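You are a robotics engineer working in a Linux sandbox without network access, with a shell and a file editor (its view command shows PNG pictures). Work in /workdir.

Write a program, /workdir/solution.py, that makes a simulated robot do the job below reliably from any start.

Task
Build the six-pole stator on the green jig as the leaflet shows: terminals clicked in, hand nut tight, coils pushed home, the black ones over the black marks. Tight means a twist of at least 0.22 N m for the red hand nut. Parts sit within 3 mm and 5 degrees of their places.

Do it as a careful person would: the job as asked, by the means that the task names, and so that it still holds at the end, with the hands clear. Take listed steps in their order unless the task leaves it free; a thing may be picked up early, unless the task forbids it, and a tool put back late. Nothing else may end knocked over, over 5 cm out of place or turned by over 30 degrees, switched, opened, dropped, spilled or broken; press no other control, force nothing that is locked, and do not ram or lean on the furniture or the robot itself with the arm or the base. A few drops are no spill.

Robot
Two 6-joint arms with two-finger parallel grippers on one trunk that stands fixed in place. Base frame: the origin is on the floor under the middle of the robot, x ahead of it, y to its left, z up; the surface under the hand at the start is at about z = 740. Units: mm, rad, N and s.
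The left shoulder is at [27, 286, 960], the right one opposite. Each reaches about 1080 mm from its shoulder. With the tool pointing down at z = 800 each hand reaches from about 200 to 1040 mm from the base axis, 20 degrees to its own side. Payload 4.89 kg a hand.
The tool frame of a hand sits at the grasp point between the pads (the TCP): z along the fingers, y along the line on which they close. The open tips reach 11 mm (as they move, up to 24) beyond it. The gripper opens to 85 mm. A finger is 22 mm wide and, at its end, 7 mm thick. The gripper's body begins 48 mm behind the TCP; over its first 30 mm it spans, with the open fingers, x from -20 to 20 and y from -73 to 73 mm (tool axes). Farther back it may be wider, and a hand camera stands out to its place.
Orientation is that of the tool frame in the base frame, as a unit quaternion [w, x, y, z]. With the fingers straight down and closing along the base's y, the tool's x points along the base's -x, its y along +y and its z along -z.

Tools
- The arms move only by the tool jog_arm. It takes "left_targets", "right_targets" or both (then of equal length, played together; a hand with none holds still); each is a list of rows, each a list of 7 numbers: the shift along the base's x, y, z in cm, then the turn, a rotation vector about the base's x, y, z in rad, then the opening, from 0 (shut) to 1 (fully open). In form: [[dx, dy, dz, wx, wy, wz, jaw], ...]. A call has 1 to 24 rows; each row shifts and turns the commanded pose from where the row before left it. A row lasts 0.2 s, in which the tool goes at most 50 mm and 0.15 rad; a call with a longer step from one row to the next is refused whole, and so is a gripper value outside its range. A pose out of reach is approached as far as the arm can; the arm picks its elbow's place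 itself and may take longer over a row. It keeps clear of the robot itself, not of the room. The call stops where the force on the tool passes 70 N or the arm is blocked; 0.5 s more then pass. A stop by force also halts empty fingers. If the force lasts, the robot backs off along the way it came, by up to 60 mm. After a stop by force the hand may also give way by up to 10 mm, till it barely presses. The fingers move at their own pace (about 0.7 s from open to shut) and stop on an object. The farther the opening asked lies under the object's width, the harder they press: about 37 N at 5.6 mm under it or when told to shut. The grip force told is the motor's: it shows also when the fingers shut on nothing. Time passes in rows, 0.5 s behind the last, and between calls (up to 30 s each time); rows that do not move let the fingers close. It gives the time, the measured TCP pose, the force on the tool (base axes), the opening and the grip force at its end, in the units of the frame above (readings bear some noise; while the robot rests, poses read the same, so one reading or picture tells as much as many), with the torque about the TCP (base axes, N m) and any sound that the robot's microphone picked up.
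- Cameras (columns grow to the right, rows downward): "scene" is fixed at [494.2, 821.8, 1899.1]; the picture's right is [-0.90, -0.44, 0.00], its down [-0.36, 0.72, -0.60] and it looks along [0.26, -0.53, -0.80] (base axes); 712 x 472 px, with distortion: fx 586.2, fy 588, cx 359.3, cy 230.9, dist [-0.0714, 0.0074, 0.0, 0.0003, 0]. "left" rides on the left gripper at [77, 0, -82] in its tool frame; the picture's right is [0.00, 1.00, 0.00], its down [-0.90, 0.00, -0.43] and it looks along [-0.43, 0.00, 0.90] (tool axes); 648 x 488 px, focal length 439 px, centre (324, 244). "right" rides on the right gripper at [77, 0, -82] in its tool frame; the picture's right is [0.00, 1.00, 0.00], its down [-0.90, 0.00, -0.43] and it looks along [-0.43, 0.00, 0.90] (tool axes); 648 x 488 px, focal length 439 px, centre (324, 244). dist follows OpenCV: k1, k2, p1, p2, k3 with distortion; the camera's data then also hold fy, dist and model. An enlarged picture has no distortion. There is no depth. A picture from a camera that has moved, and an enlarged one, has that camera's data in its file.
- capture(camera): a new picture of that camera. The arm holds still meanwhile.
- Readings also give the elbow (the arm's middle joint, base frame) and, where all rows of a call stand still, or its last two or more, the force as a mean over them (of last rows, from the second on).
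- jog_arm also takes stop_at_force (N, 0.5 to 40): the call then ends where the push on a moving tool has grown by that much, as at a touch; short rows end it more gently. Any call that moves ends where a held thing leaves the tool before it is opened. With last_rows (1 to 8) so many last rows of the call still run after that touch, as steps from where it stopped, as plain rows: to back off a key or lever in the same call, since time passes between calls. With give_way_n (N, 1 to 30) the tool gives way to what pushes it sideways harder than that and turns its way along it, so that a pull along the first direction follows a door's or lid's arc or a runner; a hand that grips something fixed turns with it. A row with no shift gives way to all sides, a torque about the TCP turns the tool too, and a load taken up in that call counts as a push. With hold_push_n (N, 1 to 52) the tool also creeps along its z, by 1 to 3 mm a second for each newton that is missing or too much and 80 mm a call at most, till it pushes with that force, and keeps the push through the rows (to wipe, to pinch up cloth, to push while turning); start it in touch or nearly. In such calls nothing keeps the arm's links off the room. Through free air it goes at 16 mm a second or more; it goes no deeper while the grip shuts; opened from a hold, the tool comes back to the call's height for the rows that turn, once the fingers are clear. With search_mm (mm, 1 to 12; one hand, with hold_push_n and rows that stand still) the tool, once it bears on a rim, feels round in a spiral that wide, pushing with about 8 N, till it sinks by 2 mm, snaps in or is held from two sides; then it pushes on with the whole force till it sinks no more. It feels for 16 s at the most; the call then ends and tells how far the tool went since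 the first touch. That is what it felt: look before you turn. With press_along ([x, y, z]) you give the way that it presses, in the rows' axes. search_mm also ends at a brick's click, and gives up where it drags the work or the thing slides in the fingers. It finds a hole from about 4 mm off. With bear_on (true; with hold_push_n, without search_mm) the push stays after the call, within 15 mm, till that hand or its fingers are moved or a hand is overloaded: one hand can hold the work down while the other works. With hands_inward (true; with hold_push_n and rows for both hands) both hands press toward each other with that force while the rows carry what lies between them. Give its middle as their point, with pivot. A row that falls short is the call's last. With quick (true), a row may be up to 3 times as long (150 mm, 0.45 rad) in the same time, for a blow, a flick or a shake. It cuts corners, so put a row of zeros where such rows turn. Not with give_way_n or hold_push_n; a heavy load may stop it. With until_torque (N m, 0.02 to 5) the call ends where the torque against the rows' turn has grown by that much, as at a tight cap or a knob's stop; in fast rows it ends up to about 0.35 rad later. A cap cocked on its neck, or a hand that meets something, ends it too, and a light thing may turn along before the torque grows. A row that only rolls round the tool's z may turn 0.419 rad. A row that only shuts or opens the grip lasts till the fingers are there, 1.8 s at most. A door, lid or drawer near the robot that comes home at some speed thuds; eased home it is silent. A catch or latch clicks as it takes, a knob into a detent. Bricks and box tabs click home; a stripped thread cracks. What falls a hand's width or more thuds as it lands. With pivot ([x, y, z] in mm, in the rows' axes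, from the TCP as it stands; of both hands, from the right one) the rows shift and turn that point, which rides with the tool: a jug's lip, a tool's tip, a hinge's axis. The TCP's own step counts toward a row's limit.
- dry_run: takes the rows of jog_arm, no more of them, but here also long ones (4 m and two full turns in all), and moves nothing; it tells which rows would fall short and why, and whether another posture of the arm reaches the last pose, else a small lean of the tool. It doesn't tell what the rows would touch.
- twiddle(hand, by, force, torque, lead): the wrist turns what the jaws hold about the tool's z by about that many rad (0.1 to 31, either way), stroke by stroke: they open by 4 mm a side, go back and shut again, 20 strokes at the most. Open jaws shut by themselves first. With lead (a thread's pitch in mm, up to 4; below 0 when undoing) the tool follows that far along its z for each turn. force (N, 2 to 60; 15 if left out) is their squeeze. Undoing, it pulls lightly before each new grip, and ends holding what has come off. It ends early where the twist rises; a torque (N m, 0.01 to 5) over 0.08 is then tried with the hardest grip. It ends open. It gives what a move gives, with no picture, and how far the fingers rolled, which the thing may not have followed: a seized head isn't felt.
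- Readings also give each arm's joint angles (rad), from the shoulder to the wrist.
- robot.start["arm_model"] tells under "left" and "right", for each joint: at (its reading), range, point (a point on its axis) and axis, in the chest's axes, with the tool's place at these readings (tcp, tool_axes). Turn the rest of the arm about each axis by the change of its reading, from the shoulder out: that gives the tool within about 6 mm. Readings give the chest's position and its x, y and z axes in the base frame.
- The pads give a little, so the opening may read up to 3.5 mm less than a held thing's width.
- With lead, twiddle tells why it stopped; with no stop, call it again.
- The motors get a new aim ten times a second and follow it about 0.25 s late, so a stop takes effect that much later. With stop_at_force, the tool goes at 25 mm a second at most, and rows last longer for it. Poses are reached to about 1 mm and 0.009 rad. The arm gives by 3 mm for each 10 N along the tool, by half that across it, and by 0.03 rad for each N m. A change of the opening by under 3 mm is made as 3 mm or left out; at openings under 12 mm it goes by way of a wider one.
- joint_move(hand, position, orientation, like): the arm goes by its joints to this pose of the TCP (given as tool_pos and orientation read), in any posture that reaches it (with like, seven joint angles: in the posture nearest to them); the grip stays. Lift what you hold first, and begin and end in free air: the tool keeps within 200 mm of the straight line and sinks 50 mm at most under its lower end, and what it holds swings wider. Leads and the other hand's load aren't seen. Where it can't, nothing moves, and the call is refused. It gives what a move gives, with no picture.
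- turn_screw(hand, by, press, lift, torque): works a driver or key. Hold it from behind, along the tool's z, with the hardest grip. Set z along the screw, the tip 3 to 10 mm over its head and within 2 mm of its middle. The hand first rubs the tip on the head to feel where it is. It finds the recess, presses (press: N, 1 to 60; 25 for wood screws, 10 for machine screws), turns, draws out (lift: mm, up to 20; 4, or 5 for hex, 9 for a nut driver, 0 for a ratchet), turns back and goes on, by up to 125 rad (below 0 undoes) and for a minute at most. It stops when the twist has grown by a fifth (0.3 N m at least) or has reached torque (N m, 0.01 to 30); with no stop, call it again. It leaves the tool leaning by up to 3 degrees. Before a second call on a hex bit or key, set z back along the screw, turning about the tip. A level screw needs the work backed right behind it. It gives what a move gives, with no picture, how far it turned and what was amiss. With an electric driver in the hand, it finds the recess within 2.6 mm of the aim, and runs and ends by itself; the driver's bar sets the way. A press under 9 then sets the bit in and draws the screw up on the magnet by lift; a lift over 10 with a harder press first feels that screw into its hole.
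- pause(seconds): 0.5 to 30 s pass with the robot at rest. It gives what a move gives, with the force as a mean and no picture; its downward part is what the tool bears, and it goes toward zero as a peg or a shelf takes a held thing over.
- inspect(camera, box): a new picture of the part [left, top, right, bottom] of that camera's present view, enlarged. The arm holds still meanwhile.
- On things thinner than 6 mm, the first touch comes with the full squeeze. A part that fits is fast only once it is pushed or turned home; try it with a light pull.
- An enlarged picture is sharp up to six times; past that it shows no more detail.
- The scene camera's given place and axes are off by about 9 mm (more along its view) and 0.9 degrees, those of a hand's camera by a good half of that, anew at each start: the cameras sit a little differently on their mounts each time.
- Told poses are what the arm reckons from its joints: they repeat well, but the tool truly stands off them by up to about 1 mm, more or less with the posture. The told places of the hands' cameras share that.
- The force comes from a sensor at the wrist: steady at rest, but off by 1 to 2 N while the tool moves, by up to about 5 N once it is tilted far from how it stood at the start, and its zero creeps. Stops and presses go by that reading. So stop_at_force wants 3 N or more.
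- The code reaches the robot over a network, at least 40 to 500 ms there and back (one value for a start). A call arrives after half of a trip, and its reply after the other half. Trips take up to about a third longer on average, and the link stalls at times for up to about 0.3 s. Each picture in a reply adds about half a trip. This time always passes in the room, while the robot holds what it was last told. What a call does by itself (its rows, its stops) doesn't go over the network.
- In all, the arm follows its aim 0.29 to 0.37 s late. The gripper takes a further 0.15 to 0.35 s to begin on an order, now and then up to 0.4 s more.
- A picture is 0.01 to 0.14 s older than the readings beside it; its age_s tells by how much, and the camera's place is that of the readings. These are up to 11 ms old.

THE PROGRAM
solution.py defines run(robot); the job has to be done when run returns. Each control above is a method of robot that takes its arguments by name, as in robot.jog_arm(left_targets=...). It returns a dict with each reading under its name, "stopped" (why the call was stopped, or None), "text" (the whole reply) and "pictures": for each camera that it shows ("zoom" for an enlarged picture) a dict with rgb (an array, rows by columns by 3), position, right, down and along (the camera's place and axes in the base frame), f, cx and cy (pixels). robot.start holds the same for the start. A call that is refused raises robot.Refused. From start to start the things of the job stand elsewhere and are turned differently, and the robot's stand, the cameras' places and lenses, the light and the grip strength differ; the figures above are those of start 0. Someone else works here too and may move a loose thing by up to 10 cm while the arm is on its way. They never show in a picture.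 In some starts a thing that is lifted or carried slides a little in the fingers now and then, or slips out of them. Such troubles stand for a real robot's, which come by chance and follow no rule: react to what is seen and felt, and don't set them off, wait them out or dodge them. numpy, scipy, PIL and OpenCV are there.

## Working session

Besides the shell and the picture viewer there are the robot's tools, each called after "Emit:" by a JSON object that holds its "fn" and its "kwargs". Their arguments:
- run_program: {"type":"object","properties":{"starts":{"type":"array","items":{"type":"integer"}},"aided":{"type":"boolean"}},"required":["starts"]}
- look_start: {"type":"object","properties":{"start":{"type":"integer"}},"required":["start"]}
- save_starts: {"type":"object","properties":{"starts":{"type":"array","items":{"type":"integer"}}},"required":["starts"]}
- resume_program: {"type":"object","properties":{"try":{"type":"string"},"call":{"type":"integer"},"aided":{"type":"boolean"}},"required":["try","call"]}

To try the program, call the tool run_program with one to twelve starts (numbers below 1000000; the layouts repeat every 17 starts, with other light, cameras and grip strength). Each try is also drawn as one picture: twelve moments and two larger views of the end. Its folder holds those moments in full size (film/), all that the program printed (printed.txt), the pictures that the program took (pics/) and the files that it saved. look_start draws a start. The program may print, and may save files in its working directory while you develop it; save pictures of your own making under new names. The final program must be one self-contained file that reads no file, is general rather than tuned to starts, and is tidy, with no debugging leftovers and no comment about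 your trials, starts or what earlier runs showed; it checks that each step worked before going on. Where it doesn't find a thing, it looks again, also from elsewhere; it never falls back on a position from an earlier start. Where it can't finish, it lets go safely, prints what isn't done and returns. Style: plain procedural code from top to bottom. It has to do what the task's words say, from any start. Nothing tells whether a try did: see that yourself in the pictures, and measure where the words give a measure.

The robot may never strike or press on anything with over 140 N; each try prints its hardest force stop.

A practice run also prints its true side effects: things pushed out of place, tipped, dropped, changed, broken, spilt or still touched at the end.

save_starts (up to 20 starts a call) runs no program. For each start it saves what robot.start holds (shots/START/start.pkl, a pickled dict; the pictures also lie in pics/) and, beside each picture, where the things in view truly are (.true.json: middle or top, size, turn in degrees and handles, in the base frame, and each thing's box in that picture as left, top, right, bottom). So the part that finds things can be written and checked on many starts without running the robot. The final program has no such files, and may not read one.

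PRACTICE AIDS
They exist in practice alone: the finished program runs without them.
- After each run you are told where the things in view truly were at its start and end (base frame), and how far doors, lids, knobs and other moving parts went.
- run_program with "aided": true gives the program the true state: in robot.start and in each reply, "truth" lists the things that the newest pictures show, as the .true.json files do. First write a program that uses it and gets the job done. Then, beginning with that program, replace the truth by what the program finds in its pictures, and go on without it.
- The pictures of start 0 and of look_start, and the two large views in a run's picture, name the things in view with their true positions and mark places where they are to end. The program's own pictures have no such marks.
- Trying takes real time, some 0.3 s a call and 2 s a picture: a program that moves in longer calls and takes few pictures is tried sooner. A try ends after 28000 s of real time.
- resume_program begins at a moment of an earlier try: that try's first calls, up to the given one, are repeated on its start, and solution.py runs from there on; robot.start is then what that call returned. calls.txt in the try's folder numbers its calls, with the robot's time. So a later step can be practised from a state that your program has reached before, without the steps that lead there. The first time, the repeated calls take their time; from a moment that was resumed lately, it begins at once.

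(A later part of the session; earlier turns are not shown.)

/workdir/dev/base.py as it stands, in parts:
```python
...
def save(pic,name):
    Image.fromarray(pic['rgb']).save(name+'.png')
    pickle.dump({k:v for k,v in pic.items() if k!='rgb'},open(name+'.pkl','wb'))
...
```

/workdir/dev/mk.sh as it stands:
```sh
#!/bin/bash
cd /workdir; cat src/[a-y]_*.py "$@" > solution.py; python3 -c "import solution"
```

```bash
cd /workdir; cat src/i_build.py; cat dev/drop.py
```

```text
# ----------------------------------------------------------------------------
# Building. A step gives a part's seat in the jig's frame, the way in the seat's
# frame from which it comes, and at what distances it is let go and first meets
# the work.
# ----------------------------------------------------------------------------

NUT_TORQUE = 0.3


def steps():
    def step(kind, seat, release, entry, way=Z):
        return dict(kind=kind, seat=seat, release=release, entry=entry, way=way)

    return ([step("pack", pose(k * PACK_HEIGHT * Z), 2.0, MANDREL_TOP - k * PACK_HEIGHT) for k in range(3)]
            + [step("rivet", pose(hole + (STACK_TOP - 20) * Z), 9.0, 20.0) for hole in RIVET_HOLES]
            + [step("plate", pose(STACK_TOP * Z), 0.0, MANDREL_TOP - STACK_TOP)]
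            + [step("terminal", pose(hole + (PLATE_TOP - 5) * Z), 0.0, 5.0) for hole in TERMINAL_HOLES]
            + [step("collar", pose(PLATE_TOP * Z), 6.0, STUD_TOP - PLATE_TOP),
               step("nut", pose(COLLAR_TOP * Z), STUD_TOP - COLLAR_TOP - 2, STUD_TOP - COLLAR_TOP)]
            + [step("copper coil" if angle % 180 else "black coil", spin(angle * DEG) @ pose((38, 0, STACK_TOP / 2)), 7.0, 25.0, X)
               for angle in (0, 180, 60, 120, 240, 300)])


def seat_in(view, step, cover):
    """The step's seat as this view shows the work that is to take the part."""
    taker = {"rivet": "pack", "terminal": "plate", "black coil": "pack", "copper coil": "pack"}.get(step["kind"])
    base = [part for part in cell["built"] if part["kind"] == taker][-1:]
    shape, T = (SHAPES[taker], base[0]["T"]) if base else (JIG, cell["jig"])
    cover = cover + slabs_of([part for part in cell["built"] if not base or part is not base[0]])
    cover += jig_slabs() if base else []
    found, share = fit([view], shape, T, (1.0, 1.0, 0.5, 0.002, 0.002, 0.02 if base else 0.005), (1.6, 1.0, 0.6, 0.4, 0.3), cover)
    return (found @ inverse(T) if share > 0.4 else np.eye(4)) @ cell["jig"] @ step["seat"]


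def line_up(step, hold):
    """Brings the part just before its seat, by looking at both. Returns the tool's pose for the seated part."""
    hand, kind = hold["hand"], step["kind"]
    variant = pose(-step["way"] * step["release"]) @ inverse(cell["jig"] @ step["seat"]) @ hold["T"]
    before = pose(step["way"] * (step["entry"] + 4.0))
    seat, G = cell["jig"] @ step["seat"], hold["grip"]["G"]
    arrived = travel(hand, lifted(seat @ before @ variant @ G))
    G = true_grip(hold, kind) if arrived and holding(hold) else None
    if G is None:
        return None
    sync(hand)
    for attempt in range(4):
        target = seat @ before @ variant @ G
        if not reachable(hand, target, 0.995):
            return None
        rise = max(0.0, arms[hand]["aim"][2, 3] - target[2, 3]) if attempt == 0 else 0.0
        if feel_to(hand, [shifted(target, rise * Z), target], 6.0, 5.0) > 3.0 or not holding(hold):
            return None
        view = look(hand, place(seat, MIDDLES[kind] + step["way"] * step["entry"] * 0.7), max(SIZES[kind] + 12, 34))
        T, share = held_pose(view, kind, G)
        if share < 0.45:
            return None
        G = inverse(T) @ view["tool"]
        seat = seat_in(view, step, slabs_of([dict(kind=kind, T=T)]))
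        sync(hand)
        miss = inverse(seat @ before @ variant) @ T
        if np.linalg.norm(np.cross(miss[:3, 3], variant[:3, :3].T @ step["way"])) < 1.2 and gap(miss, np.eye(4))[1] < 2.5 * DEG:
            break
    return seat @ variant @ G


def way_of(step):
    return (cell["jig"] @ step["seat"])[:3, :3] @ step["way"]


def slide_in(step, hold):
    """Slides the held part on to where it can be let go; a tight coil firmly. Returns whether it got there."""
    hand, kind, way = hold["hand"], step["kind"], way_of(step)
    beyond, force = {"terminal": (9.0, 26.0), "plate": (2.0, 6.0), "nut": (4.0, 4.0)}.get(kind, (0.0, 8.0))
    for _ in range(3):
        seated = line_up(step, hold)
        if seated is None:
            return False
        goal = shifted(seated, way * (step["release"] - beyond))
        short = feel_to(hand, [shifted(seated, way * (step["entry"] + 1.0)), goal], force, 1.2) - beyond
        if "coil" in kind and 1.5 <= short < 15.0 and holding(hold):
            short = feel_to(hand, [shifted(goal, -2 * way)], 34.0, 1.2) - 8.0
        if not holding(hold):
            return False
        if short < (2.5 if kind == "nut" else 1.5):
            return True
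        jog(hand, [shifted(seated, way * (step["entry"] + 4.0))], step=4.0)
    return False


def seated_gap(hand, step):
    """How far the part is short of its seat and how askew, as the hand's camera sees it; None if it doesn't show there."""
    kind, nominal = step["kind"], cell["jig"] @ step["seat"]
    view = look(hand, place(nominal, MIDDLES[kind]), max(SIZES[kind] + 12, 34))
    seat = seat_in(view, step, slabs_of([dict(kind=kind, T=nominal)]))
    cover = slabs_of([part for part in cell["built"] if not np.allclose(part["T"], nominal)]) + jig_slabs()
    turns = spins(360) if kind != "nut" else [spin(a * DEG) for a in range(0, 60, 4)]
    guesses = [seat @ pose(step["way"] * d) @ S for d in np.arange(0, step["entry"], 1.5) for S in turns]
    spread = (*(0.3 + 1.2 * step["way"]), 0.02, 0.02, 0.03)
    results = seek(view, SHAPES[kind], guesses, 0.3, 0.4, cover)[:3]
    T, share = best_of(fit([view], SHAPES[kind], T, spread, (1.0, 0.6, 0.4, 0.3), cover, seat[:3, :3])
                       for T in guesses[:1] + [T for _, T in results])
    short = (T - seat)[:3, 3] @ way_of(step)
    askew = math.acos(min(1.0, (T[:3, :3] @ step["way"]) @ (seat[:3, :3] @ step["way"])))
    return (short, askew) if share > 0.66 and short > -2.0 else None


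def look_at_seat(hand, step):
    """Like seated_gap, from where this hand is, if one is given, and then from other sides until the part shows."""
    part = dict(kind=step["kind"], T=cell["jig"] @ step["seat"])
    seen = hand and seated_gap(hand, step)
    for hand, lean, swing in (("left", 0.1, 0.0), ("right", 0.1, 0.0), ("left", 0.4, 1.5), ("left", 0.4, -1.5)):
        T = None if seen else viewing_pose(hand, middle_of(part), 210, 0.0, lean, swing)
        if T is not None and travel(hand, T, FULL_OPENING):
            seen = seated_gap(hand, step)
    return seen


def twist(hand, sense):
    """Turns the nut on (1) or off (-1) until the turning ends by itself. Returns why it did, or ""."""
    arms[hand]["hold"] = None
    for _ in range(5):
        take_in(cell["robot"].twiddle(hand=hand, by=31 * sense, lead=1.25 * sense, torque=NUT_TORQUE if sense > 0 else 1.0))
        sync(hand)
        arms[hand]["opening"] = opening_of(hand)
        if cell["reply"]["stopped"]:
            break
    return cell["reply"]["stopped"] or ""


def screw_on(step, hold):
    """Runs the nut down the stud and makes it tight. If it doesn't end up so, takes it off again and returns False."""
    tight = "torque asked" in twist(hold["hand"], 1)
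    seen = tight and seated_gap(hold["hand"], step)
    if tight and (not seen or seen[0] < 2.0):
        return True
    twist(hold["hand"], -1)
    if lift(hold):
        cell["lead"] = None
    return False


def take_stance(stances, opening, back):
    """Takes a hand to this far back from the roomiest of these poses at the work. Returns both, or None twice."""
    fixed = surroundings()[0]
    options = [(clearance(fixed, place(T, gripper_points(opening)), 3.0) - 0.3 * abs(posture(hand, T)[1]) + (hand == "left"), hand, T)
               for hand in HANDS for T in stances if reachable(hand, T) and reachable(hand, shifted(T, back))]
    _, hand, T = max(options, key=lambda option: option[0], default=(0, None, None))
    return (hand, T) if hand and travel(hand, shifted(T, back), opening) else (None, None)


def square_stack():
    """Pinches a pole of the loose stack, so that the packs lie flush when the nut clamps them."""
    stances = [cell["jig"] @ S @ pose((42, 0, tip_reach(11) - 2), DOWN) @ R for S in spins(60) for R in spins(180)]
    hand, T = take_stance(stances, 23.0, HOVER * Z)
    if hand:
        if feel_to(hand, [T], step=2.0) < 2.0:
            set_opening(hand, 4.0)
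            set_opening(hand, 23.0)
        move_by(hand, HOVER * Z)
        sync(hand)


def press_home(step, short, harder=0.0):
    """Pushes a coil along its pole, with the fingers astride the pole, or another part down. Returns the hand or None."""
    kind, seat, way = step["kind"], cell["jig"] @ step["seat"], way_of(step)
    if "coil" in kind:
        opening, force, stances = 16.0, 32.0, [pose((21, 0, tip_reach(16) - 4), DOWN) @ S for S in spins(180)]
    else:
        top = POINTS[kind][:, 2].max()
        opening, force = {"pack": (62.0, 10.0), "plate": (38.0, 10.0), "collar": (14.0, 10.0), "rivet": (0.0, 12.0)}.get(kind, (0.0, 30.0))
        stances = [spin(a * DEG) @ pose((0, 0, top + tip_reach(opening)), DOWN) for a in range(30, 390, 60 if kind == "pack" else 30)]
    hand, T = take_stance([seat @ G for G in stances], opening, way * (short + 6))
    if hand:
        feel_to(hand, [shifted(T, -way * (force + harder) * 0.5)], force + harder, 1.2)
        jog(hand, [shifted(T, way * 4)], step=1.5)
        move_by(hand, (HOVER + 10) * Z)
        sync(hand)
    return hand


def finish(step, hand, home=True):
    """Looks whether the part sits, and presses it if it doesn't, or isn't known to be home. Returns whether it sits."""
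    kind = step["kind"]
    for pressed in range(3):
        seen = look_at_seat(hand, step)
        if not seen:
            return False
        short, askew = seen
        home = cell["snapped"] or pressed == 2 if kind == "terminal" else home or pressed
        lenient = pressed == 2 or kind in ("rivet", "nut")
        if home and short < (2.3 if lenient else 1.2) and askew < (4.5 if lenient else 2.5) * DEG:
            return True
        hand = pressed < 2 and kind != "nut" and press_home(step, max(short, 1.0 if home else 3.0), 8.0 * pressed)
        if not hand:
            return False


def seat_part(step, hold):
    """Brings the held part into its seat and makes it fast. Returns whether it sits."""
    hand, kind = hold["hand"], step["kind"]
    if not slide_in(step, hold):
        if arms[hand]["hold"]:
            cell["failed"].append(hold["T"] @ hold["grip"]["G"])
            return False
        fell_in = kind != "nut" and math.dist(cell["lead"][:2], (cell["jig"] @ step["seat"])[:2, 3]) < 35
        return fell_in and finish(step, None, "coil" not in kind)
    cell["lead"] = cell["jig"][:3, 3]
    if kind == "nut" and not screw_on(step, hold):
        return False
    let_go(hold)
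    if "coil" in kind:
        hand = press_home(step, step["release"] + 6) or hand
    return finish(step, hand)


def try_step(step):
    """Finds a part for the step and builds it in, or moves it to where that can be done. Returns whether it sits."""
    part = find_part(step["kind"])
    if part is None:
        return None
    use, how = plan(part, step)
    if use is None:
        part["share"] = 0.6
    elif use == "nudge":
        nudge(part, how)
    elif pick_up(part, how[0]):
        if use == "build":
            return (len(how) == 2 or hand_over(step["kind"], *how)) and seat_part(step, how[-1])
        set_down(step["kind"], how[1])
    return False


def do_step(step):
    """Tries the step anew after any mishap, as long as a part is to be found. Returns whether the part sits."""
    cell.update(record=views_of_work(), failed=[], snapped=False)
    for _ in range(14):
        try:
            done = try_step(step)
        except cell["robot"].Refused:
            done = False
        free_hands(step["kind"])
        if done:
            cell["built"].append(dict(kind=step["kind"], T=cell["jig"] @ step["seat"], step=step))
            cell["lead"] = None
        if done or done is None:
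            return bool(done)
    return False


def undo_step(sides):
    """Takes the last part off the work and sets it down with one of these sides up. Returns whether it is off."""
    part = dict(cell["built"].pop(), rise=0.0)
    cell["failed"] = []
    for _ in range(3):
        holds = best_shift(part, surroundings(), sides)
        if holds and pick_up(part, holds[0]):
            set_down(part["kind"], holds[1])
            free_hands(part["kind"])
            return True
        if not look_at_seat(None, part["step"]):
            return True
    cell["built"].append(part)
    return False


def build():
    """Does the steps in their order and checks the coils, which sit loosely, once more. Returns what isn't done.

    The plate looks the same from both sides. If the first terminal won't click, the plate is upside down: it is
    taken off again and stood on its edge, leaning so that it comes to lie on its other face.
    """
    to_do, unclicked, turn_overs = steps(), [], 0
    while len(cell["built"]) < len(to_do):
        step = to_do[len(cell["built"])]
        if step["kind"] == "nut":
            square_stack()
        if not do_step(step):
            return unclicked + [step["kind"] for step in to_do[len(cell["built"]):]]
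        if step["kind"] == "terminal" and not cell["snapped"]:
            if cell["built"][-2]["kind"] == "plate" and turn_overs < 3 and undo_step(SET_DOWN["terminal"]):
                undo_step([unit([0, side, -0.45]) for side in (1, -1)])
                turn_overs += 1
            else:
                unclicked.append("a terminal's click")
    loose = []
    for part in [part for part in cell["built"] if "coil" in part["kind"]]:
        if not finish(part["step"], None):
            cell["built"] = [other_part for other_part in cell["built"] if other_part is not part]
            loose += [] if do_step(part["step"]) else [part["kind"]]
    return unclicked + loose


def run(robot):
    set_up(robot)
    if locate_jig():
        survey()
        left_over = build()
        print("Not done: " + ", ".join(left_over) if left_over else "The stator is built.")
    else:
        print("Nothing is done: the jig wasn't found.")
    for hand in HANDS:
        park(hand)

# dev only: lets go of parts over the jig once, to practise recovery
import random as _rd
_slide=slide_in; _dropped=set()
def slide_in(step,hold):
    n=len(cell['built']); _rd.seed(int(cell['jig'][0,3]*1000)+n)
    if n not in _dropped and _rd.random()<DROP_P:
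        _dropped.add(n); hand=hold['hand']; T=lifted(hold["T"]@hold["grip"]["G"])
        T=shifted(T,_rd.uniform(0,55)*heading(_rd.uniform(0,6.3)))
        if travel(hand,T) and holding(hold):
            _p('! dropping',step['kind'],(place(T,(0,0,20))-cell['jig'][:3,3]).round())
            h=arms[hand]['hold']; release(hand,hold['grip']['width']+8); arms[hand]['hold']=h; set_opening(hand,hold['grip']['width']-10)
            return False
        return False
    return _slide(step,hold)
DROP_P=0.25
```

```bash
cd /workdir; cat dev/tr.sh; echo; dev/tr.sh runs/023_start1 700 780 200; tail -c 1500 runs/023_start1/printed.txt; ls runs/023_start1
```

```text
#!/bin/bash
# tr.sh RUN from to
sed -n "$2,$3p" /workdir/runs/$1/trace.txt | awk '/fit\[triangulated\]|fit\[seated_gap\]|fit\[held_pose\]/{k=$1; for(i=1;i<=NF;i++) if($i=="share"){s=$(i+1); v=$(i-1)}; if(k==pk&&v==pv){printf " %s",s} else {if(pk!="")print ""; printf "   %s %s %s",k,v,s}; pk=k;pv=v;next} {if(pk!="")print ""; pk=""; print}' | grep -v -E "^ *> (best_|true_grip|line_up|slide_in|seated_gap|finish|free_hands)|< free_hands|< best_(move|handover) None" | sed -e 's/jog_arm //; s/stop_at_force/sf/; s/ M\[[^]]*\]//; s/stop=None//; s/; the commanded pose.*heard/ heard/; s/; the commanded pose.*//' | cut -c1-${4:-190}

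Not done: terminal, collar, nut, black coil, black coil, copper coil, copper coil, copper coil, copper coil
calls.txt
film
film.png
held
ov
pics
pl
printed.txt
solution.py
st
stray
trace.txtsed: can't read /workdir/runs/runs/023_start1/trace.txt: No such file or directory
```

```bash
cd /workdir; cat dev/dbg.py; cat dev/sum.py; cat dev/res.sh; cat dev/lg.py
```

```text
# ---- development logging (not part of the final program) ----
import pickle as _pk, time as _tm, sys as _sys, os as _os
from PIL import Image as _Im
np.set_printoptions(precision=2,suppress=True,linewidth=200)
_D=dict(depth=0,n=0,calls=0,log=None,last=None)
def _p(*a):
    if _D['log'] is None: _D['log']=open('trace.txt','w')
    print(' '*_D['depth']+' '.join(str(x) for x in a),file=_D['log'],flush=True)
def _ps(T):
    J=cell['jig'] if cell.get('jig') is not None else np.eye(4)
    return f"{T[:3,3].round(2)} r{(turn_of(T[:3,:3])/DEG).round(1)}"
def _s(x):
    if isinstance(x,np.ndarray) and x.shape==(4,4): return _ps(x)
    if isinstance(x,np.ndarray) and x.size>6: return 'arr'
    if isinstance(x,dict) and 'grip' in x:
        T=x['T']@x['grip']['G']; G=x['grip']['G']
        return f"<{x.get('hand')} w{x['grip']['width']} o{x.get('opening')} c{x.get('cost',0):.1f} tilt{math.degrees(math.acos(min(1,-T[2,2]))):.0f} tool{T[:3,3].round()} G{G[:3,3].round(1)}>"
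    if isinstance(x,dict) and 'seat' in x: return f"<step {x['kind']} {x['seat'][:3,3].round()}>"
    if isinstance(x,dict) and 'kind' in x: return f"<{x['kind']} {middle_of(x).round(1)} up{x['T'][2,:3].round(2)} s{x.get('share',0):.2f} rise{x.get('rise',0):.2f}>"
    if isinstance(x,dict) and 'rgb' in x: return f"view{x.get('id')}"
    if isinstance(x,(tuple,list)): return '('+', '.join(_s(y) for y in x[:4])+')'
    if isinstance(x,dict): return '{}'
    if isinstance(x,float): return f'{x:.2f}'
    return str(x)
def _trace(name,args=True):
    f=globals().get(name)
    if f is None: return
    def g(*a,**k):
        _p(f"> {name}",*([_s(x) for x in a] if args else []),f"t={cell['reply'].get('time_s')} call={_D['calls']}"); _D['depth']+=1; t=_tm.process_time()
        try: r=f(*a,**k)
        finally: _D['depth']-=1
        _p(f"< {name}",_s(r),f"cpu{_tm.process_time()-t:.0f}"); return r
    globals()[name]=g
for _n in _os.environ.get('TR','locate_jig survey examine pick_up true_grip set_down hand_over line_up slide_in seated_gap screw_on twist press_home finish search do_step stray_on_work nudge undo_step square_stack').split(): _trace(_n)
for _n in 'best_move best_handover best_shift best_nudge'.split(): _trace(_n,False)
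_look=look
def look(*a,**k):
    v=_look(*a,**k); v['id']=_D['n']; _D['n']+=1; v['call']=_D['calls']; return v
_fit=fit
def fit(views,shape,start,spread,*a,**k):
    T,share=_fit(views,shape,start,spread,*a,**k)
    who=_sys._getframe(1).f_code.co_qualname.split('.')[0]
    if who in('triangulated','pick_up','held_pose','hand_over','seat_in','seated_gap','keyed') or who.startswith('see_'):
        name=[n for n,s in SHAPES.items() if s is shape]; name=name[0] if name else 'jig' if shape is JIG else 'shape'
        if who!='keyed' and not(who=='triangulated' and len(views)==1):
            _p(f"fit[{who}] {name} v{views[-1].get('id')} share {share:.2f} moved {(T-start)[:3,3].round(2)} {(turn_of(T[:3,:3]@start[:3,:3].T)/DEG).round(1)}")
        cover=k.get('cover',a[1] if len(a)>1 else ())
        for v in views:
            best=v.setdefault('marks',{})
            if share>best.get(name,(-1,))[0]:
                best[name]=(share,project(v,place(T,visible_edges(v,shape,T,cover)[0]))[0])
                im=np.ascontiguousarray(v['rgb']).copy()
                for i,(sh,px) in enumerate(best.values()):
                    for u,w in px: cv2.circle(im,(int(u*16),int(w*16)),10,[(255,0,255),(0,255,255),(0,255,0)][i%3],-1,cv2.LINE_AA,4)
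                cv2.putText(im,f"v{v.get('id')} {who} "+' '.join(f'{n} {b[0]:.2f}' for n,b in best.items()),(4,16),0,.55,(255,255,0),2)
                _os.makedirs('ov',exist_ok=True); _Im.fromarray(im).save(f"ov/{v.get('id'):03d}.jpg",quality=85)
    return T,share
_run=run
def run(robot):
    for name in('jog_arm','twiddle','capture','inspect','pause','joint_move'):
        def w(f=getattr(robot,name),name=name,**k):
            r=f(**k); _D['calls']+=1
            if name in('capture','inspect'): return r
            h='left' if 'left_targets' in k or k.get('hand')=='left' else 'right'
            extra=[l for l in r['text'].split('\n') if not l.startswith(('time_s','left_','right_','chest','left joints','right joints'))]
            opts={a:b for a,b in k.items() if 'targets' not in a}
            if opts or extra or r['stopped'] or (name=='jog_arm' and len(k[h+'_targets'])==1):
                _p(f"#{_D['calls']} {name} {h} {opts} pos{r[h+'_tool_pos']} F{r[h+'_contact_force']} M{r[h+'_wrist_torque']} open {r[h+'_opening']} g{r[h+'_gripper_force']} stop={r['stopped']}",' | '.join(extra))
            return r
        setattr(robot,name,w)
    _do=globals()['do_step']
    def do_step(step):
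        _os.makedirs('st',exist_ok=True)
        strip=lambda L:[{k:v for k,v in p.items() if k!='seen'} for p in L]
        _pk.dump(dict(arms=arms,table=cell['table'],jig=cell['jig'],parts=strip(cell['parts']),built=strip(cell['built']),fix=_D.get('fix'),calls=_D['calls']),open(f"st/{len(cell['built']):02d}.pkl",'wb'))
        if not cell['built']:
            for p in cell['parts']: _p('known',_s(p))
        return _do(step)
    globals()['do_step']=do_step
    _add=globals()['add_fixture']
    def add_fixture(shape,T):
        n=[k for k in('JIG','LEAFLET','RACK','PEDESTAL') if globals()[k] is shape][0]; _D.setdefault('fix',[]).append((n,T)); _p('fixture',n,_ps(T)); _add(shape,T)
    globals()['add_fixture']=add_fixture
    if 'RESUME' in globals():
        st=_pk.loads(RESUME)
        def _set_up(robot):
            cell.update(robot=robot,reply=robot.start,parts=st['parts'],fixtures=[],built=st['built'],table=st['table'],jig=st['jig'],snapped=False,lead=None,failed=[],record=[])
            arms.update(st['arms']); _D['calls']=st['calls']
            for n,T in st['fix']: add_fixture(globals()[n],T)
            if 'pictures' not in robot.start or 'left' not in robot.start['pictures']: robot.start['pictures']={h:robot.capture(camera=h)['pictures'][h] for h in HANDS}
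            cell['reply']=robot.pause(seconds=0.5)
        _steps=steps
        globals().update(set_up=_set_up,locate_jig=lambda:True,survey=lambda:None,steps=lambda:_steps()[:globals().get('UNTIL',99)])
    _run(robot)
_strays_in=strays_in
def strays_in(pairs,kind):
    keep=lambda v:{k:v[k] for k in('rgb','f','centre','hand','tool','T','id')}
    _os.makedirs('stray',exist_ok=True)
    _pk.dump(dict(kind=kind,views=[keep(v) for v,_ in pairs],before=[keep(v) for _,v in pairs],jig=cell['jig'],table=cell['table'],built=cell['built'],parts=cell['parts'],fix=_D.get('fix'),arms=arms),open(f"stray/{pairs[0][0]['id']:03d}.pkl",'wb'))
    r=_strays_in(pairs,kind); _p('strays',pairs[0][0]['id'],[(place(T,MIDDLES[kind])-cell['jig'][:3,3]).round() for T in r]); return r
_plan=plan
def plan(part,step):
    r=_plan(part,step)
    if math.dist(middle_of(part)[:2],cell['jig'][:2,3])<120 or r[0] not in('build','shift'):
        _os.makedirs('pl',exist_ok=True); _p('! plan',_s(part),'rel',(middle_of(part)-cell['jig'][:3,3]).round(),r[0],f"pl/{_D['calls']:04d}.pkl")
        _pk.dump(dict(part=part,jig=cell['jig'],table=cell['table'],built=cell['built'],parts=[p for p in cell['parts'] if p is not part],fix=_D.get('fix'),arms=arms,failed=cell['failed']),open(f"pl/{_D['calls']:04d}.pkl",'wb'))
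    return r
_held_pose=held_pose
def held_pose(view,kind,G):
    r=_held_pose(view,kind,G); _os.makedirs('held',exist_ok=True)
    if r[1]<0.85 or view['id']%4==0:
        _pk.dump(dict(view={k:view[k] for k in('rgb','f','centre','hand','tool','T','id')},kind=kind,G=G,opening=opening_of(view['hand']),jig=cell['jig'],table=cell['table'],built=cell['built']),open(f"held/{view['id']:03d}.pkl",'wb'))
    _p(f"held v{view['id']} {kind} {r[1]:.2f} slid",(inverse(view['tool'])@r[0]@G)[:3,3].round(1),(turn_of((inverse(view['tool'])@r[0]@G)[:3,:3])/DEG).round(1))
    return r
import sys,re,glob
for d in sys.argv[1:]:
    L=open(d+'/trace.txt').read().split('\n'); print('==',d, open(d+'/printed.txt').read().strip()[-200:].replace('\n',' / '))
    step=None;n=-1
    for i,l in enumerate(L):
        s=l.strip()
        if s.startswith('> do_step'): n+=1; step=f"{n}:"+s.split('<step ')[1].split(' [')[0]
        why=None
        if re.match(r'< (pick_up|hand_over|slide_in|finish|screw_on|do_step) False',s) or re.match(r'< (examine|true_grip|seated_gap|search|press_home) None',s) or s.startswith('> search') or s.startswith('> nudge') or s.startswith('< stray_on') or s.startswith('< best_nudge') or s.startswith('!'): why=s[:110]
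        m=re.match(r'< seated_gap \((\S+), (\S+)\)',s)
        if m and (abs(float(m[1]))>(2 if 'rivet' in step else 1.1) or float(m[2])>0.05): why=s
        if s.startswith('#') and 'stop=' in s:
            st=s.split('stop=')[1]
            if (not st.startswith('None') and 'changed by as much' not in st and 'torque asked' not in st) or ('heard' in st and 'heard: snap' not in st) or (st.startswith('None') and len(st)>8 and 'heard: snap' not in st and 'fingers rolled' not in st):
                why=s.split(' {')[0]+' '+re.search(r'pos\[.*?\]',s)[0]+' '+re.search(r'open \S+',s)[0]+' '+re.sub(r'stopped in (row \d+) \((\w+) hand\)',r'\1 \2',st.split('; the commanded')[0])[:90]
        if why: print(f' L{i+1} [{step}]',why)
#!/bin/bash
# res.sh RUN STEP [UNTIL] [extra.py...]: solution.py that resumes before that step; prints the call number
cd /workdir; python3 - "$@" <<'P'
import sys,pickle,base64
b=open(f'runs/{sys.argv[1]}/st/{int(sys.argv[2]):02d}.pkl','rb').read()
open('/tmp/res.py','w').write(f"\nimport base64\nRESUME=base64.b64decode('{base64.b64encode(b).decode()}')\nUNTIL={sys.argv[3] if len(sys.argv)>3 else 99}\n")
print('call',pickle.loads(b)['calls'])
P
dev/mk.sh dev/dbg.py /tmp/res.py "${@:4}"
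import sys,pickle,glob,time
sys.path.insert(0,'/workdir')
for f in sorted(glob.glob('/workdir/src/[a-y]_*.py')): exec(open(f).read())
from PIL import Image
def loadlog(s):
    d=pickle.load(open(f'/workdir/runs/00{7 if s<9 else 8}_start{s}/log.pkl','rb'))
    for v in d['survey']:
        v['T']=v['tool']@CAMERA_MOUNT@d['mount'][v['hand']]; v['fingers']=finger_slabs(v['tool'],85)
    d['things']={t['name']:t for t in d['truth']}
    return d
def overlay(view,items,k=1,cover=()):
    im=cv2.resize(np.ascontiguousarray(view['rgb']),None,fx=k,fy=k,interpolation=cv2.INTER_CUBIC)
    for shape,T in items:
        P,_=visible_edges(view,shape,T,cover)
        for u,v in (project(view,place(T,P))[0]+0.5)*k-0.5: cv2.circle(im,(int(u*16),int(v*16)),12,(255,0,255),-1,cv2.LINE_AA,4)
    return im
def grid(ims,out,cols=2,scale=1):
    if scale!=1: ims=[cv2.resize(i,None,fx=scale,fy=scale,interpolation=cv2.INTER_AREA) for i in ims]
    h=max(i.shape[0] for i in ims);w=max(i.shape[1] for i in ims)
    W=np.zeros((h*((len(ims)+cols-1)//cols),w*cols,3),np.uint8)
    for n,i in enumerate(ims): W[n//cols*h:n//cols*h+i.shape[0],n%cols*w:n%cols*w+i.shape[1]]=i
    Image.fromarray(W).save(out)
def loadstate(f):
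    st=pickle.load(open(f,'rb'))
    cell.update(parts=[dict(p,seen=None) for p in st['parts']],fixtures=[],built=st['built'],table=st['table'],jig=st['jig'],snapped=False,lead=None,failed=[],record=[])
    arms.update(st['arms'])
    for a in arms.values(): a.setdefault('hold',None)
    for n,T in st['fix']: add_fixture(globals()[n],T)
    for v in st.get('views',[]): v['fingers']=finger_slabs(v['tool'],85)
    return st
import json
def viewof(run,n,opening,st,hand="left"):
    f=[f for f in sorted(glob.glob(f'/workdir/runs/{run}/pics/*.png'),key=lambda f:int(f.split('/')[-1].split('_')[0])) if not f.split('/')[-1].startswith('000')][n]
    p=json.load(open(f[:-3]+'json')); axes=Rotation.from_matrix(np.array([p['right'],p['down'],p['along']]).T).as_matrix()
    tool=pose(np.array(p['position'])+arms[hand]['shift'],axes)@inverse(CAMERA_MOUNT)
    return dict(rgb=np.array(Image.open(f).convert('RGB')),f=p['f'],centre=np.array([p['cx'],p['cy']])-0.5,hand=hand,tool=tool,T=camera_pose(hand,tool),fingers=finger_slabs(tool,opening),id=n,file=f)
```

```bash
cd /workdir; dev/tr.sh 023_start1 640 780 200; grep known runs/023_start1/trace.txt; grep fixture runs/023_start1/trace.txt
```

```text
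   fit[held_pose] v171 0.54
   held v171 terminal 0.82 slid [-0.7 -0.1 -1.1] [ 0.  -0.1  0.1]
  < true_grip [19.5   0.06 -1.14] r[  0.1 -89.9  -0.1] cpu0
  #463 left {} pos[499.8, 66.5, 917.9] F[-0.1, 1.4, 0.1] open 20.7 g0.0  
  fit[hand_over] terminal v172 share 0.93 moved [-0.13  0.29  0.97] [-0.1  0.1 -0.2]
  fit[hand_over] terminal v172 share 0.93 moved [0.16 0.54 0.78] [-0.1  0.1 -0.2]
  fit[hand_over] terminal v173 share 0.93 moved [ 0.13 -0.18  0.51] [ 0.1 -0.  -0. ]
  fit[hand_over] terminal v173 share 0.93 moved [-0.16  0.09  0.33] [ 0.2 -0.  -0. ]
  #468 left {'sf': 5.0} pos[499.6, 25.8, 877.1] F[-0.3, 1.3, 0.2] open 20.7 g0.0  
  #469 left {} pos[499.6, 25.9, 877.2] F[-0.5, 1.2, -0.3] open 8.8 g28.6  
  #470 right {} pos[499.0, -13.9, 863.5] F[-2.1, 3.8, -1.6] open 18.4 g0.0  
 < hand_over True cpu1
   fit[held_pose] v174 0.83 0.86 0.79 0.77 0.65 0.75 0.73 0.73
    held v174 terminal 0.86 slid [-2.1 -0.2  1.2] [-0.   2.2  0. ]
   < true_grip [-2.16  0.22 36.32] r[ -0.  177.8  -0.1] cpu0
   #476 left {'sf': 6.0} pos[678.7, -18.3, 840.9] F[0.5, 0.2, 0.1] open 8.8 g28.6  
   fit[held_pose] v175 0.90 0.90
   held v175 terminal 0.90 slid [-0.3  0.1  0.3] [0.3 0.1 0. ]
   fit[seat_in] plate v175 share 0.94 moved [ 0.18 -0.17  0.6 ] [0.  0.  0.1]
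  < line_up [679.26 -19.42 833.55] r[ 45.9 171.7  -0.6] cpu0
  #478 left {'sf': 26.0} pos[679.6, -19.1, 831.6] F[-1.2, 0.7, 15.5] open 8.8 g28.5  heard: snap
 < slide_in True cpu0
 #479 left {} pos[679.6, -19.1, 831.8] F[1.1, 0.6, 0.3] open 21.6 g0.2  
   fit[seat_in] plate v176 share 0.96 moved [ 0.13 -0.24  0.84] [ 0.  -0.  -0.9]
   fit[seated_gap] v176 0.93 0.93 0.93 0.56
  < seated_gap (0.09, 0.01) cpu0
 < finish True cpu0
< do_step True cpu4
> do_step <step terminal [-18.  11.  15.]> t=1232.2 call=481
 > examine <terminal [543.6  11.7 745.8] up[1. 0. 0.] s0.75 rise0.00> t=1246.9 call=487
   fit[triangulated] v182 0.93 0.93 0.93 0.92 0.93
 < examine <terminal [543.4  11.9 746. ] up[ 1. -0.  0.] s1.00 rise-0.16> cpu2
 < best_handover (<right w8.8 o21.8 c0.2 tilt0 tool[545.  23. 767.] G[20.6  0.  -1.8]>, <None w8.8 oNone c0.0 tilt45 tool[500.  25. 876.] G[ 0.   0.  35.2]>, <left w8.8 o21.8 c0.2 tilt0 tool[681.  16.
 > pick_up <terminal [543.4  11.9 746. ] up[ 1. -0.  0.] s1.00 rise-0.16> <right w8.8 o21.8 c0.2 tilt0 tool[545.  23. 767.] G[20.6  0.  -1.8]> t=1256.4 call=492
  #496 right {'sf': 5.0} pos[543.9, 25.0, 765.6] F[0.2, 0.2, 1.2] open 21.6 g0.0  
  #497 right {} pos[543.8, 25.0, 765.7] F[0.1, 0.1, 1.2] open 8.8 g29.2  
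  #498 right {'sf': 15.0} pos[543.6, 25.1, 795.8] F[0.8, 0.1, 1.3] open 8.8 g28.5  
 < pick_up True cpu0
 > hand_over terminal <right w8.8 o21.8 c0.2 tilt0 tool[545.  23. 767.] G[20.6  0.  -1.8]> <None w8.8 oNone c0.0 tilt45 tool[500.  25. 876.] G[ 0.   0.  35.2]> <left w8.8 o21.8 c0.2 tilt0 tool[681.  1
   fit[held_pose] v184 0.85 0.85 0.85 0.85 0.86 0.84 0.85 0.85 0.86 0.84 0.84 0.85 0.76 0.59
   held v184 terminal 0.85 slid [-0.5  0.  -0.4] [ 0.   0.  -0.3]
  < true_grip [20.23 -0.01 -1.3 ] r[ -0.2 -90.    0.2] cpu1
  #503 left {} pos[498.9, 67.4, 917.4] F[-0.3, 0.9, 0.3] open 20.7 g0.1  
  fit[hand_over] terminal v185 share 0.93 moved [-0.03  0.2   1.09] [-0.1  0.1 -0.2]
  fit[hand_over] terminal v185 share 0.93 moved [-0.03  0.74  0.77] [-0.1  0.1 -0.2]
  fit[hand_over] terminal v186 share 0.93 moved [-0.1  -0.09  0.2 ] [ 0.1  0.  -0. ]
  fit[hand_over] terminal v186 share 0.94 moved [-0.11  0.17  0.01] [ 0.1  0.  -0.1]
  #508 left {'sf': 5.0} pos[499.4, 25.9, 876.5] F[0.0, 1.0, 0.6] open 20.7 g0.2  
  #509 left {} pos[499.2, 26.0, 876.6] F[-0.8, 0.6, 0.6] open 8.8 g28.6  
  #510 right {} pos[499.0, -15.0, 863.3] F[-1.5, 3.8, -1.9] open 18.9 g0.2  
 < hand_over True cpu1
   fit[held_pose] v187 0.86 0.86 0.88 0.85 0.87 0.84 0.79 0.86
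    held v187 terminal 0.86 slid [-1.4 -0.3  1.4] [-0.2  2.2  0. ]
   < true_grip [-1.47  0.28 36.55] r[ -0.  177.8  -0.3] cpu0
   #516 left {'sf': 6.0} pos[680.2, 17.1, 841.2] F[0.9, 0.2, -0.1] open 8.8 g29.1  
   fit[held_pose] v188 0.88 0.86 0.90 0.89 0.86 0.84 0.74 0.83
   held v188 terminal 0.88 slid [-0.2  0.1  0.2] [ 0.3  0.2 -0. ]
   fit[seat_in] plate v188 share 0.94 moved [ 0.2  -0.19  0.49] [ 0.   0.  -0.7]
  < line_up [679.96  15.28 833.59] r[-44.8 171.9   1.1] cpu1
  #518 left {'sf': 26.0} pos[679.7, 16.2, 831.7] F[-3.5, 3.6, 16.0] open 8.8 g28.7  heard: snap
 < slide_in True cpu1
 #519 left {} pos[679.8, 16.4, 831.7] F[0.5, 0.2, 0.1] open 21.6 g0.0  
   fit[seat_in] plate v189 share 0.96 moved [-0.35 -0.73  0.65] [ 0. -0. -0.]
   fit[seated_gap] v189 0.96 0.96 0.96 0.57
  < seated_gap (0.19, 0.01) cpu0
 < finish True cpu0
< do_step True cpu5
> do_step <step terminal [ -0. -21.  15.]> t=1329.2 call=521
 > search terminal t=1342.5 call=527
  > stray_on_work terminal t=1355.7 call=533
   strays 196 []
  < stray_on_work None cpu1
  > examine <terminal [289.3  -0.9 746. ] up[1. 0. 0.] s0.36 rise0.00> t=1433.5 call=569
  < examine None cpu2
  > examine <terminal [284.3  98.8 746. ] up[ 1. -0. -0.] s0.36 rise0.00> t=1448.4 call=575
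  < examine None cpu2
 < search None cpu33
< do_step False cpu33
known <pack [670.9 328.2 757.9] up[0. 0. 1.] s0.95 rise0.00>
known <pack [640.6 182.9 757.9] up[ 0. -0.  1.] s0.84 rise0.00>
known <pack [790.7 242.7 757.9] up[-0. -0.  1.] s0.85 rise0.00>
known <terminal [543.   12.3 745.9] up[ 1. -0.  0.] s0.78 rise0.00>
known <copper coil [561.3 -65.7 756. ] up[ 0. -0.  1.] s0.83 rise0.00>
known <collar [457.9 -47.7 751.4] up[-0.  0.  1.] s0.91 rise0.00>
known <rivet [766.5 145.  753.5] up[0. 0. 1.] s0.92 rise0.00>
known <black coil [844.  -11.6 756. ] up[ 0. -0.  1.] s0.89 rise0.00>
known <rivet [714.5 -85.1 753.5] up[0. 0. 1.] s0.88 rise0.00>
known <copper coil [804.1 -64.4 756.1] up[ 0. -0.  1.] s0.95 rise0.00>
known <nut [ 986.7 -258.7  752. ] up[-0. -0.  1.] s0.88 rise0.00>
known <rivet [622.4 -85.2 753.5] up[0. 0. 1.] s0.84 rise0.00>
known <black coil [ 515.2 -231.5  756. ] up[ 0. -0.  1.] s0.83 rise0.00>
known <terminal [ 617.7 -234.5  746. ] up[1. 0. 0.] s0.80 rise0.00>
known <plate [ 705.3 -362.   758.7] up[ 0. -0.  1.] s0.84 rise0.00>
known <copper coil [ 705.4 -219.9  756. ] up[-0.  0.  1.] s0.84 rise0.00>
known <copper coil [ 842.5 -339.6  756. ] up[ 0. -0.  1.] s0.80 rise0.00>
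known <terminal [ 578.1 -291.7  746. ] up[ 1.  0. -0.] s0.68 rise0.00>
 fixture JIG [670.45  -2.14 781.57] r[ -0.   -0.  -90.1]
 fixture LEAFLET [892.73  -1.57 741.93] r[ 0.   0.  -0.1]
 fixture RACK [830.53  82.95 741.67] r[-0.  -0.  -0.1]
 fixture RACK [ 774.97 -149.97  741.18] r[-0. -0.  0.]
 fixture PEDESTAL [670.87 328.19 741.57] r[0. 0. 0.]
 fixture PEDESTAL [640.65 182.85 741.57] r[0. 0. 0.]
 fixture PEDESTAL [790.72 242.75 741.57] r[0. 0. 0.]
 fixture PEDESTAL [ 705.33 -361.99  741.57] r[0. 0. 0.]
```

View /workdir/runs/023_start1/film.png

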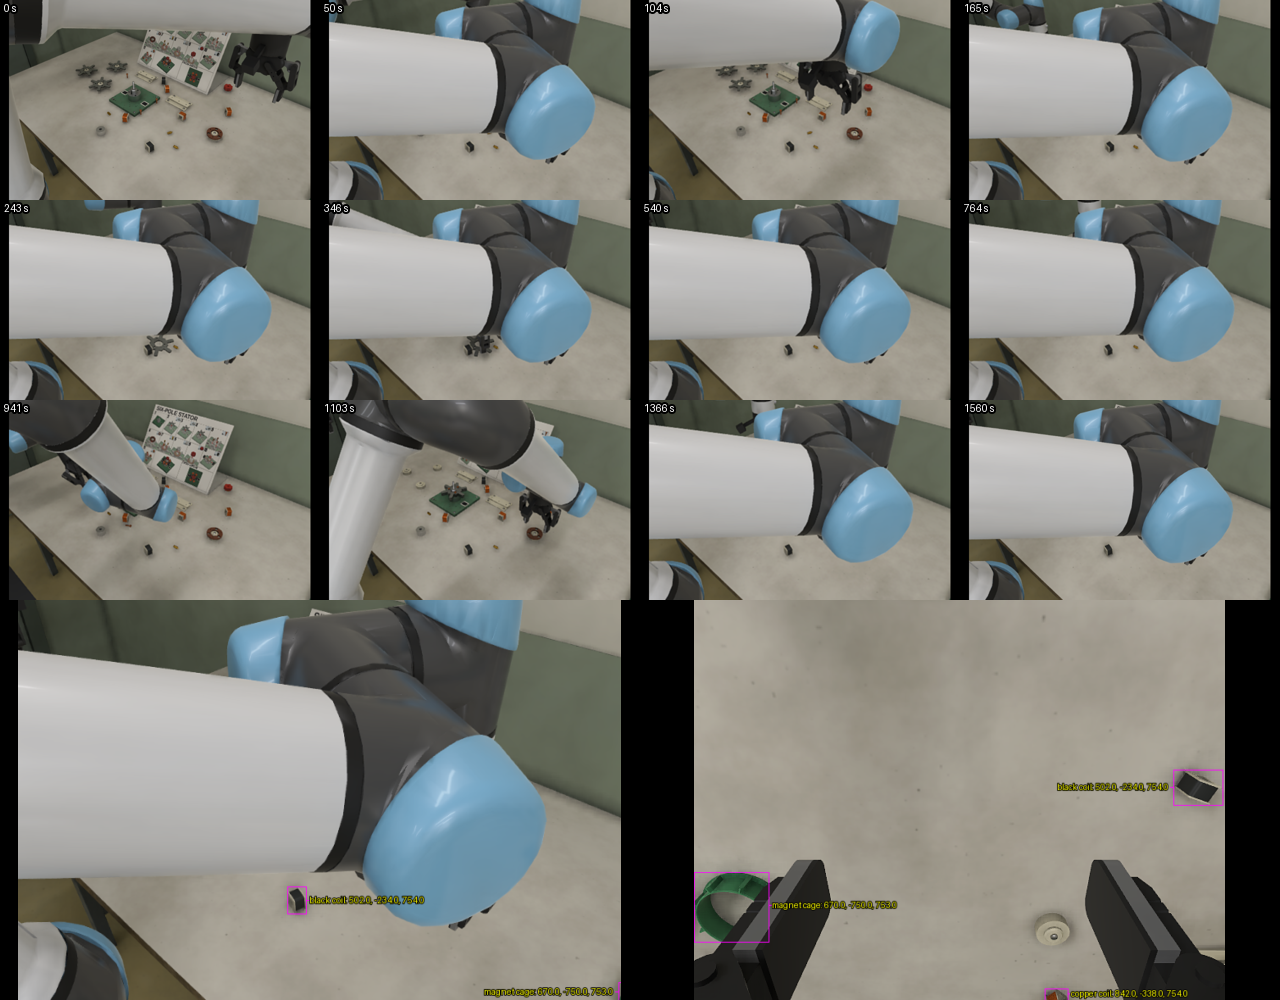

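```bash
cd /workdir; grep -n "terminal" runs/023_start1/trace.txt | grep -v "fit\[" | head -40 | cut -c1-200; dev/tr.sh 023_start1 78 135 200
```

```text
16:known <terminal [543.   12.3 745.9] up[ 1. -0.  0.] s0.78 rise0.00>
26:known <terminal [ 617.7 -234.5  746. ] up[1. 0. 0.] s0.80 rise0.00>
30:known <terminal [ 578.1 -291.7  746. ] up[ 1.  0. -0.] s0.68 rise0.00>
608:> do_step <step terminal [18. 11. 15.]> t=1127.4 call=439
609: > examine <terminal [ 577.9 -294.1  745.8] up[ 1. -0. -0.] s0.92 rise0.00> t=1150.2 call=447
615: < examine <terminal [ 578.  -293.5  746. ] up[ 1. -0.  0.] s1.00 rise0.07> cpu2
620: > pick_up <terminal [ 578.  -293.5  746. ] up[ 1. -0.  0.] s1.00 rise0.07> <right w8.8 o21.8 c0.2 tilt0 tool[ 579. -305.  767.] G[20.6  0.  -1.8]> t=1163.8 call=453
625: > hand_over terminal <right w8.8 o21.8 c0.2 tilt0 tool[ 579. -305.  767.] G[20.6  0.  -1.8]> <None w8.8 oNone c0.0 tilt45 tool[500.  25. 876.] G[ 0.   0.  35.2]> <left w8.8 o21.8 c0.0 tilt0 tool[
626:  > true_grip <right w8.8 o21.8 c0.2 tilt0 tool[ 579. -305.  767.] G[20.6  0.  -1.8]> terminal t=1186.9 call=460
641:   held v171 terminal 0.82 slid [-0.7 -0.1 -1.1] [ 0.  -0.1  0.1]
652: > slide_in <step terminal [18. 11. 15.]> <left w8.8 o21.8 c0.0 tilt0 tool[681. -21. 832.] G[ 0.   0.  35.2]> t=1207.2 call=471
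653:  > line_up <step terminal [18. 11. 15.]> <left w8.8 o21.8 c0.0 tilt0 tool[681. -21. 832.] G[ 0.   0.  35.2]> t=1207.2 call=471
654:   > true_grip <left w8.8 o21.8 c0.0 tilt0 tool[681. -21. 832.] G[ 0.   0.  35.2]> terminal t=1219.5 call=474
663:    held v174 terminal 0.86 slid [-2.1 -0.2  1.2] [-0.   2.2  0. ]
668:   held v175 terminal 0.90 slid [-0.3  0.1  0.3] [0.3 0.1 0. ]
674: > finish <step terminal [18. 11. 15.]> left t=1232.2 call=480
675:  > seated_gap left <step terminal [18. 11. 15.]> t=1232.2 call=480
684:> do_step <step terminal [-18.  11.  15.]> t=1232.2 call=481
685: > examine <terminal [543.6  11.7 745.8] up[1. 0. 0.] s0.75 rise0.00> t=1246.9 call=487
691: < examine <terminal [543.4  11.9 746. ] up[ 1. -0.  0.] s1.00 rise-0.16> cpu2
696: > pick_up <terminal [543.4  11.9 746. ] up[ 1. -0.  0.] s1.00 rise-0.16> <right w8.8 o21.8 c0.2 tilt0 tool[545.  23. 767.] G[20.6  0.  -1.8]> t=1256.4 call=492
701: > hand_over terminal <right w8.8 o21.8 c0.2 tilt0 tool[545.  23. 767.] G[20.6  0.  -1.8]> <None w8.8 oNone c0.0 tilt45 tool[500.  25. 876.] G[ 0.   0.  35.2]> <left w8.8 o21.8 c0.2 tilt0 tool[681
702:  > true_grip <right w8.8 o21.8 c0.2 tilt0 tool[545.  23. 767.] G[20.6  0.  -1.8]> terminal t=1284.8 call=500
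717:   held v184 terminal 0.85 slid [-0.5  0.  -0.4] [ 0.   0.  -0.3]
728: > slide_in <step terminal [-18.  11.  15.]> <left w8.8 o21.8 c0.2 tilt0 tool[681.  16. 832.] G[ 0.   0.  35.2]> t=1305.2 call=511
729:  > line_up <step terminal [-18.  11.  15.]> <left w8.8 o21.8 c0.2 tilt0 tool[681.  16. 832.] G[ 0.   0.  35.2]> t=1305.2 call=511
730:   > true_grip <left w8.8 o21.8 c0.2 tilt0 tool[681.  16. 832.] G[ 0.   0.  35.2]> terminal t=1316.2 call=514
739:    held v187 terminal 0.86 slid [-1.4 -0.3  1.4] [-0.2  2.2  0. ]
750:   held v188 terminal 0.88 slid [-0.2  0.1  0.2] [ 0.3  0.2 -0. ]
756: > finish <step terminal [-18.  11.  15.]> left t=1329.2 call=520
757:  > seated_gap left <step terminal [-18.  11.  15.]> t=1329.2 call=520
766:> do_step <step terminal [ -0. -21.  15.]> t=1329.2 call=521
767: > search terminal t=1342.5 call=527
768:  > stray_on_work terminal t=1355.7 call=533
771:  > examine <terminal [289.3  -0.9 746. ] up[1. 0. 0.] s0.36 rise0.00> t=1433.5 call=569
773:  > examine <terminal [284.3  98.8 746. ] up[ 1. -0. -0.] s0.36 rise0.00> t=1448.4 call=575
 < finish False cpu1
 > search pack [656.36 -23.   880.13] t=205.8 call=84
  > stray_on_work pack t=205.8 call=84
   strays 34 [array([ -82., -170.,   55.])]
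   > examine <pack [ 588.5 -171.9  837. ] up[ 0.82 -0.21  0.54] s0.00 rise0.00> t=224.4 call=91
   < examine None cpu6
  < stray_on_work None cpu20
  > examine <pack [ 552.6 -238.2  743.9] up[-0.  0.  1.] s0.83 rise0.00> t=262.0 call=99
   fit[triangulated] v43 0.77 0.77 0.77 0.76
  < examine <pack [ 552.4 -238.   743.9] up[0. 0. 1.] s1.00 rise0.14> cpu3
 < search <pack [ 552.4 -238.   743.9] up[0. 0. 1.] s1.00 rise0.14> cpu24
 < best_move (<left w64.6 o77.6 c0.0 tilt0 tool[ 552. -238.  761.] G[ 0.  0. 19.]>, <left w64.6 o77.6 c0.2 tilt0 tool[670.  -2. 803.] G[ 0.  0. 19.]>) cpu0
 > pick_up <pack [ 552.4 -238.   743.9] up[0. 0. 1.] s1.00 rise0.14> <left w64.6 o77.6 c0.0 tilt0 tool[ 552. -238.  761.] G[ 0.  0. 19.]> t=277.5 call=105
  #108 left {'sf': 5.0} pos[552.5, -237.7, 760.4] F[0.7, 0.1, 0.4] open 78.4 g0.0  
  #109 left {} pos[553.0, -238.3, 765.0] F[-0.3, 1.1, 8.1] open 54.7 g1.6  
  #110 left {} pos[552.9, -238.3, 765.1] F[0.4, 0.0, -0.3] open 78.4 g0.0  
 < pick_up False cpu0
 > search pack [ 553.09 -239.25  745.43] t=293.0 call=111
  #113 left {} pos[429.8, 479.9, 1011.8] F[0.5, -0.4, -0.1] open 78.4 g0.0  
  #119 right {} pos[458.9, -203.1, 895.8] F[1.6, -2.8, 0.5] open 85.2 g0.1  
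  > examine <pack [ 547.5 -239.5  757.9] up[-0. -0.  1.] s0.39 rise0.00> t=318.3 call=120
   fit[triangulated] v50 0.76 0.76
  < examine <pack [ 553.  -239.   743.9] up[ 0. -0.  1.] s1.00 rise-0.48> cpu2
 < search <pack [ 553.  -239.   743.9] up[ 0. -0.  1.] s1.00 rise-0.48> cpu8
 < best_move (<left w64.6 o77.6 c3.0 tilt0 tool[ 553. -239.  761.] G[ 0.  0. 19.]>, <left w64.6 o77.6 c0.2 tilt0 tool[670.  -2. 803.] G[ 0.  0. 19.]>) cpu0
 > pick_up <pack [ 553.  -239.   743.9] up[ 0. -0.  1.] s1.00 rise-0.48> <left w64.6 o77.6 c3.0 tilt0 tool[ 553. -239.  761.] G[ 0.  0. 19.]> t=335.4 call=126
  #129 left {'sf': 5.0} pos[552.8, -238.0, 760.1] F[0.2, 0.0, 0.3] open 78.4 g0.0  
  #130 left {} pos[552.8, -238.0, 760.2] F[0.0, 0.3, 0.5] open 64.8 g27.0  
  #131 left {'sf': 15.0} pos[552.3, -237.7, 789.9] F[0.1, 0.5, -1.7] open 64.8 g27.2  
 < pick_up True cpu0
   fit[held_pose] v52 0.92 0.92
    held v52 pack 0.92 slid [ 0.1 -0.3  0.1] [ 0.1 -0.   0.3]
   < true_grip [-0.25 -0.08 19.06] r[156.1 -89.5  -0. ] cpu0
   #134 left {'sf': 6.0} pos[670.6, -0.6, 824.4] F[0.7, -0.2, -0.9] open 64.8 g27.7  
   fit[held_pose] v53 0.92 0.92
   held v53 pack 0.92 slid [ 0.  -0.  -0.1] [-0.  0. -0.]
   fit[seat_in] jig v53 share 0.94 moved [-0.08 -0.1  -0.12] [-0. -0.  0.]
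  < line_up [670.29  -1.94 800.45] r[-47.  173.7  -0. ] cpu0
  #136 left {'sf': 8.0} pos[670.2, -1.6, 802.3] F[0.9, -0.2, -1.3] open 64.8 g27.3  
 < slide_in True cpu0
 #137 left {} pos[670.3, -1.6, 802.4] F[0.7, -0.1, 0.1] open 77.5 g0.0  
   fit[seat_in] jig v54 share 0.86 moved [ 0.07 -0.05 -0.02] [-0.1 -0.   0. ]
   fit[seated_gap] v54 0.93 0.93 0.93
```

```bash
cd /workdir; ls runs/023_start1/film; python3 - <<'P'
from PIL import Image
import glob
fs=sorted(glob.glob('runs/023_start1/film/*'))
ims=[Image.open(f) for f in fs]
print([i.size for i in ims])
sel=[0,4,5,8,9,10]
W=Image.new('RGB',(3*600,2*450))
for n,k in enumerate(sel):
    i=ims[k]; w,h=i.size
    W.paste(i.crop((int(.3*w),int(.4*h),int(.8*w),int(.95*h))).resize((600,450)),(n%3*600,n//3*450))
W.save('/tmp/a.png')
P
```

```text
00_0s.png
01_50s.png
02_104s.png
03_165s.png
04_243s.png
05_346s.png
06_540s.png
07_764s.png
08_941s.png
09_1103s.png
10_1366s.png
11_1560s.png
[(640, 400), (640, 400), (640, 400), (640, 400), (640, 400), (640, 400), (640, 400), (640, 400), (640, 400), (640, 400), (640, 400), (640, 400)]
```

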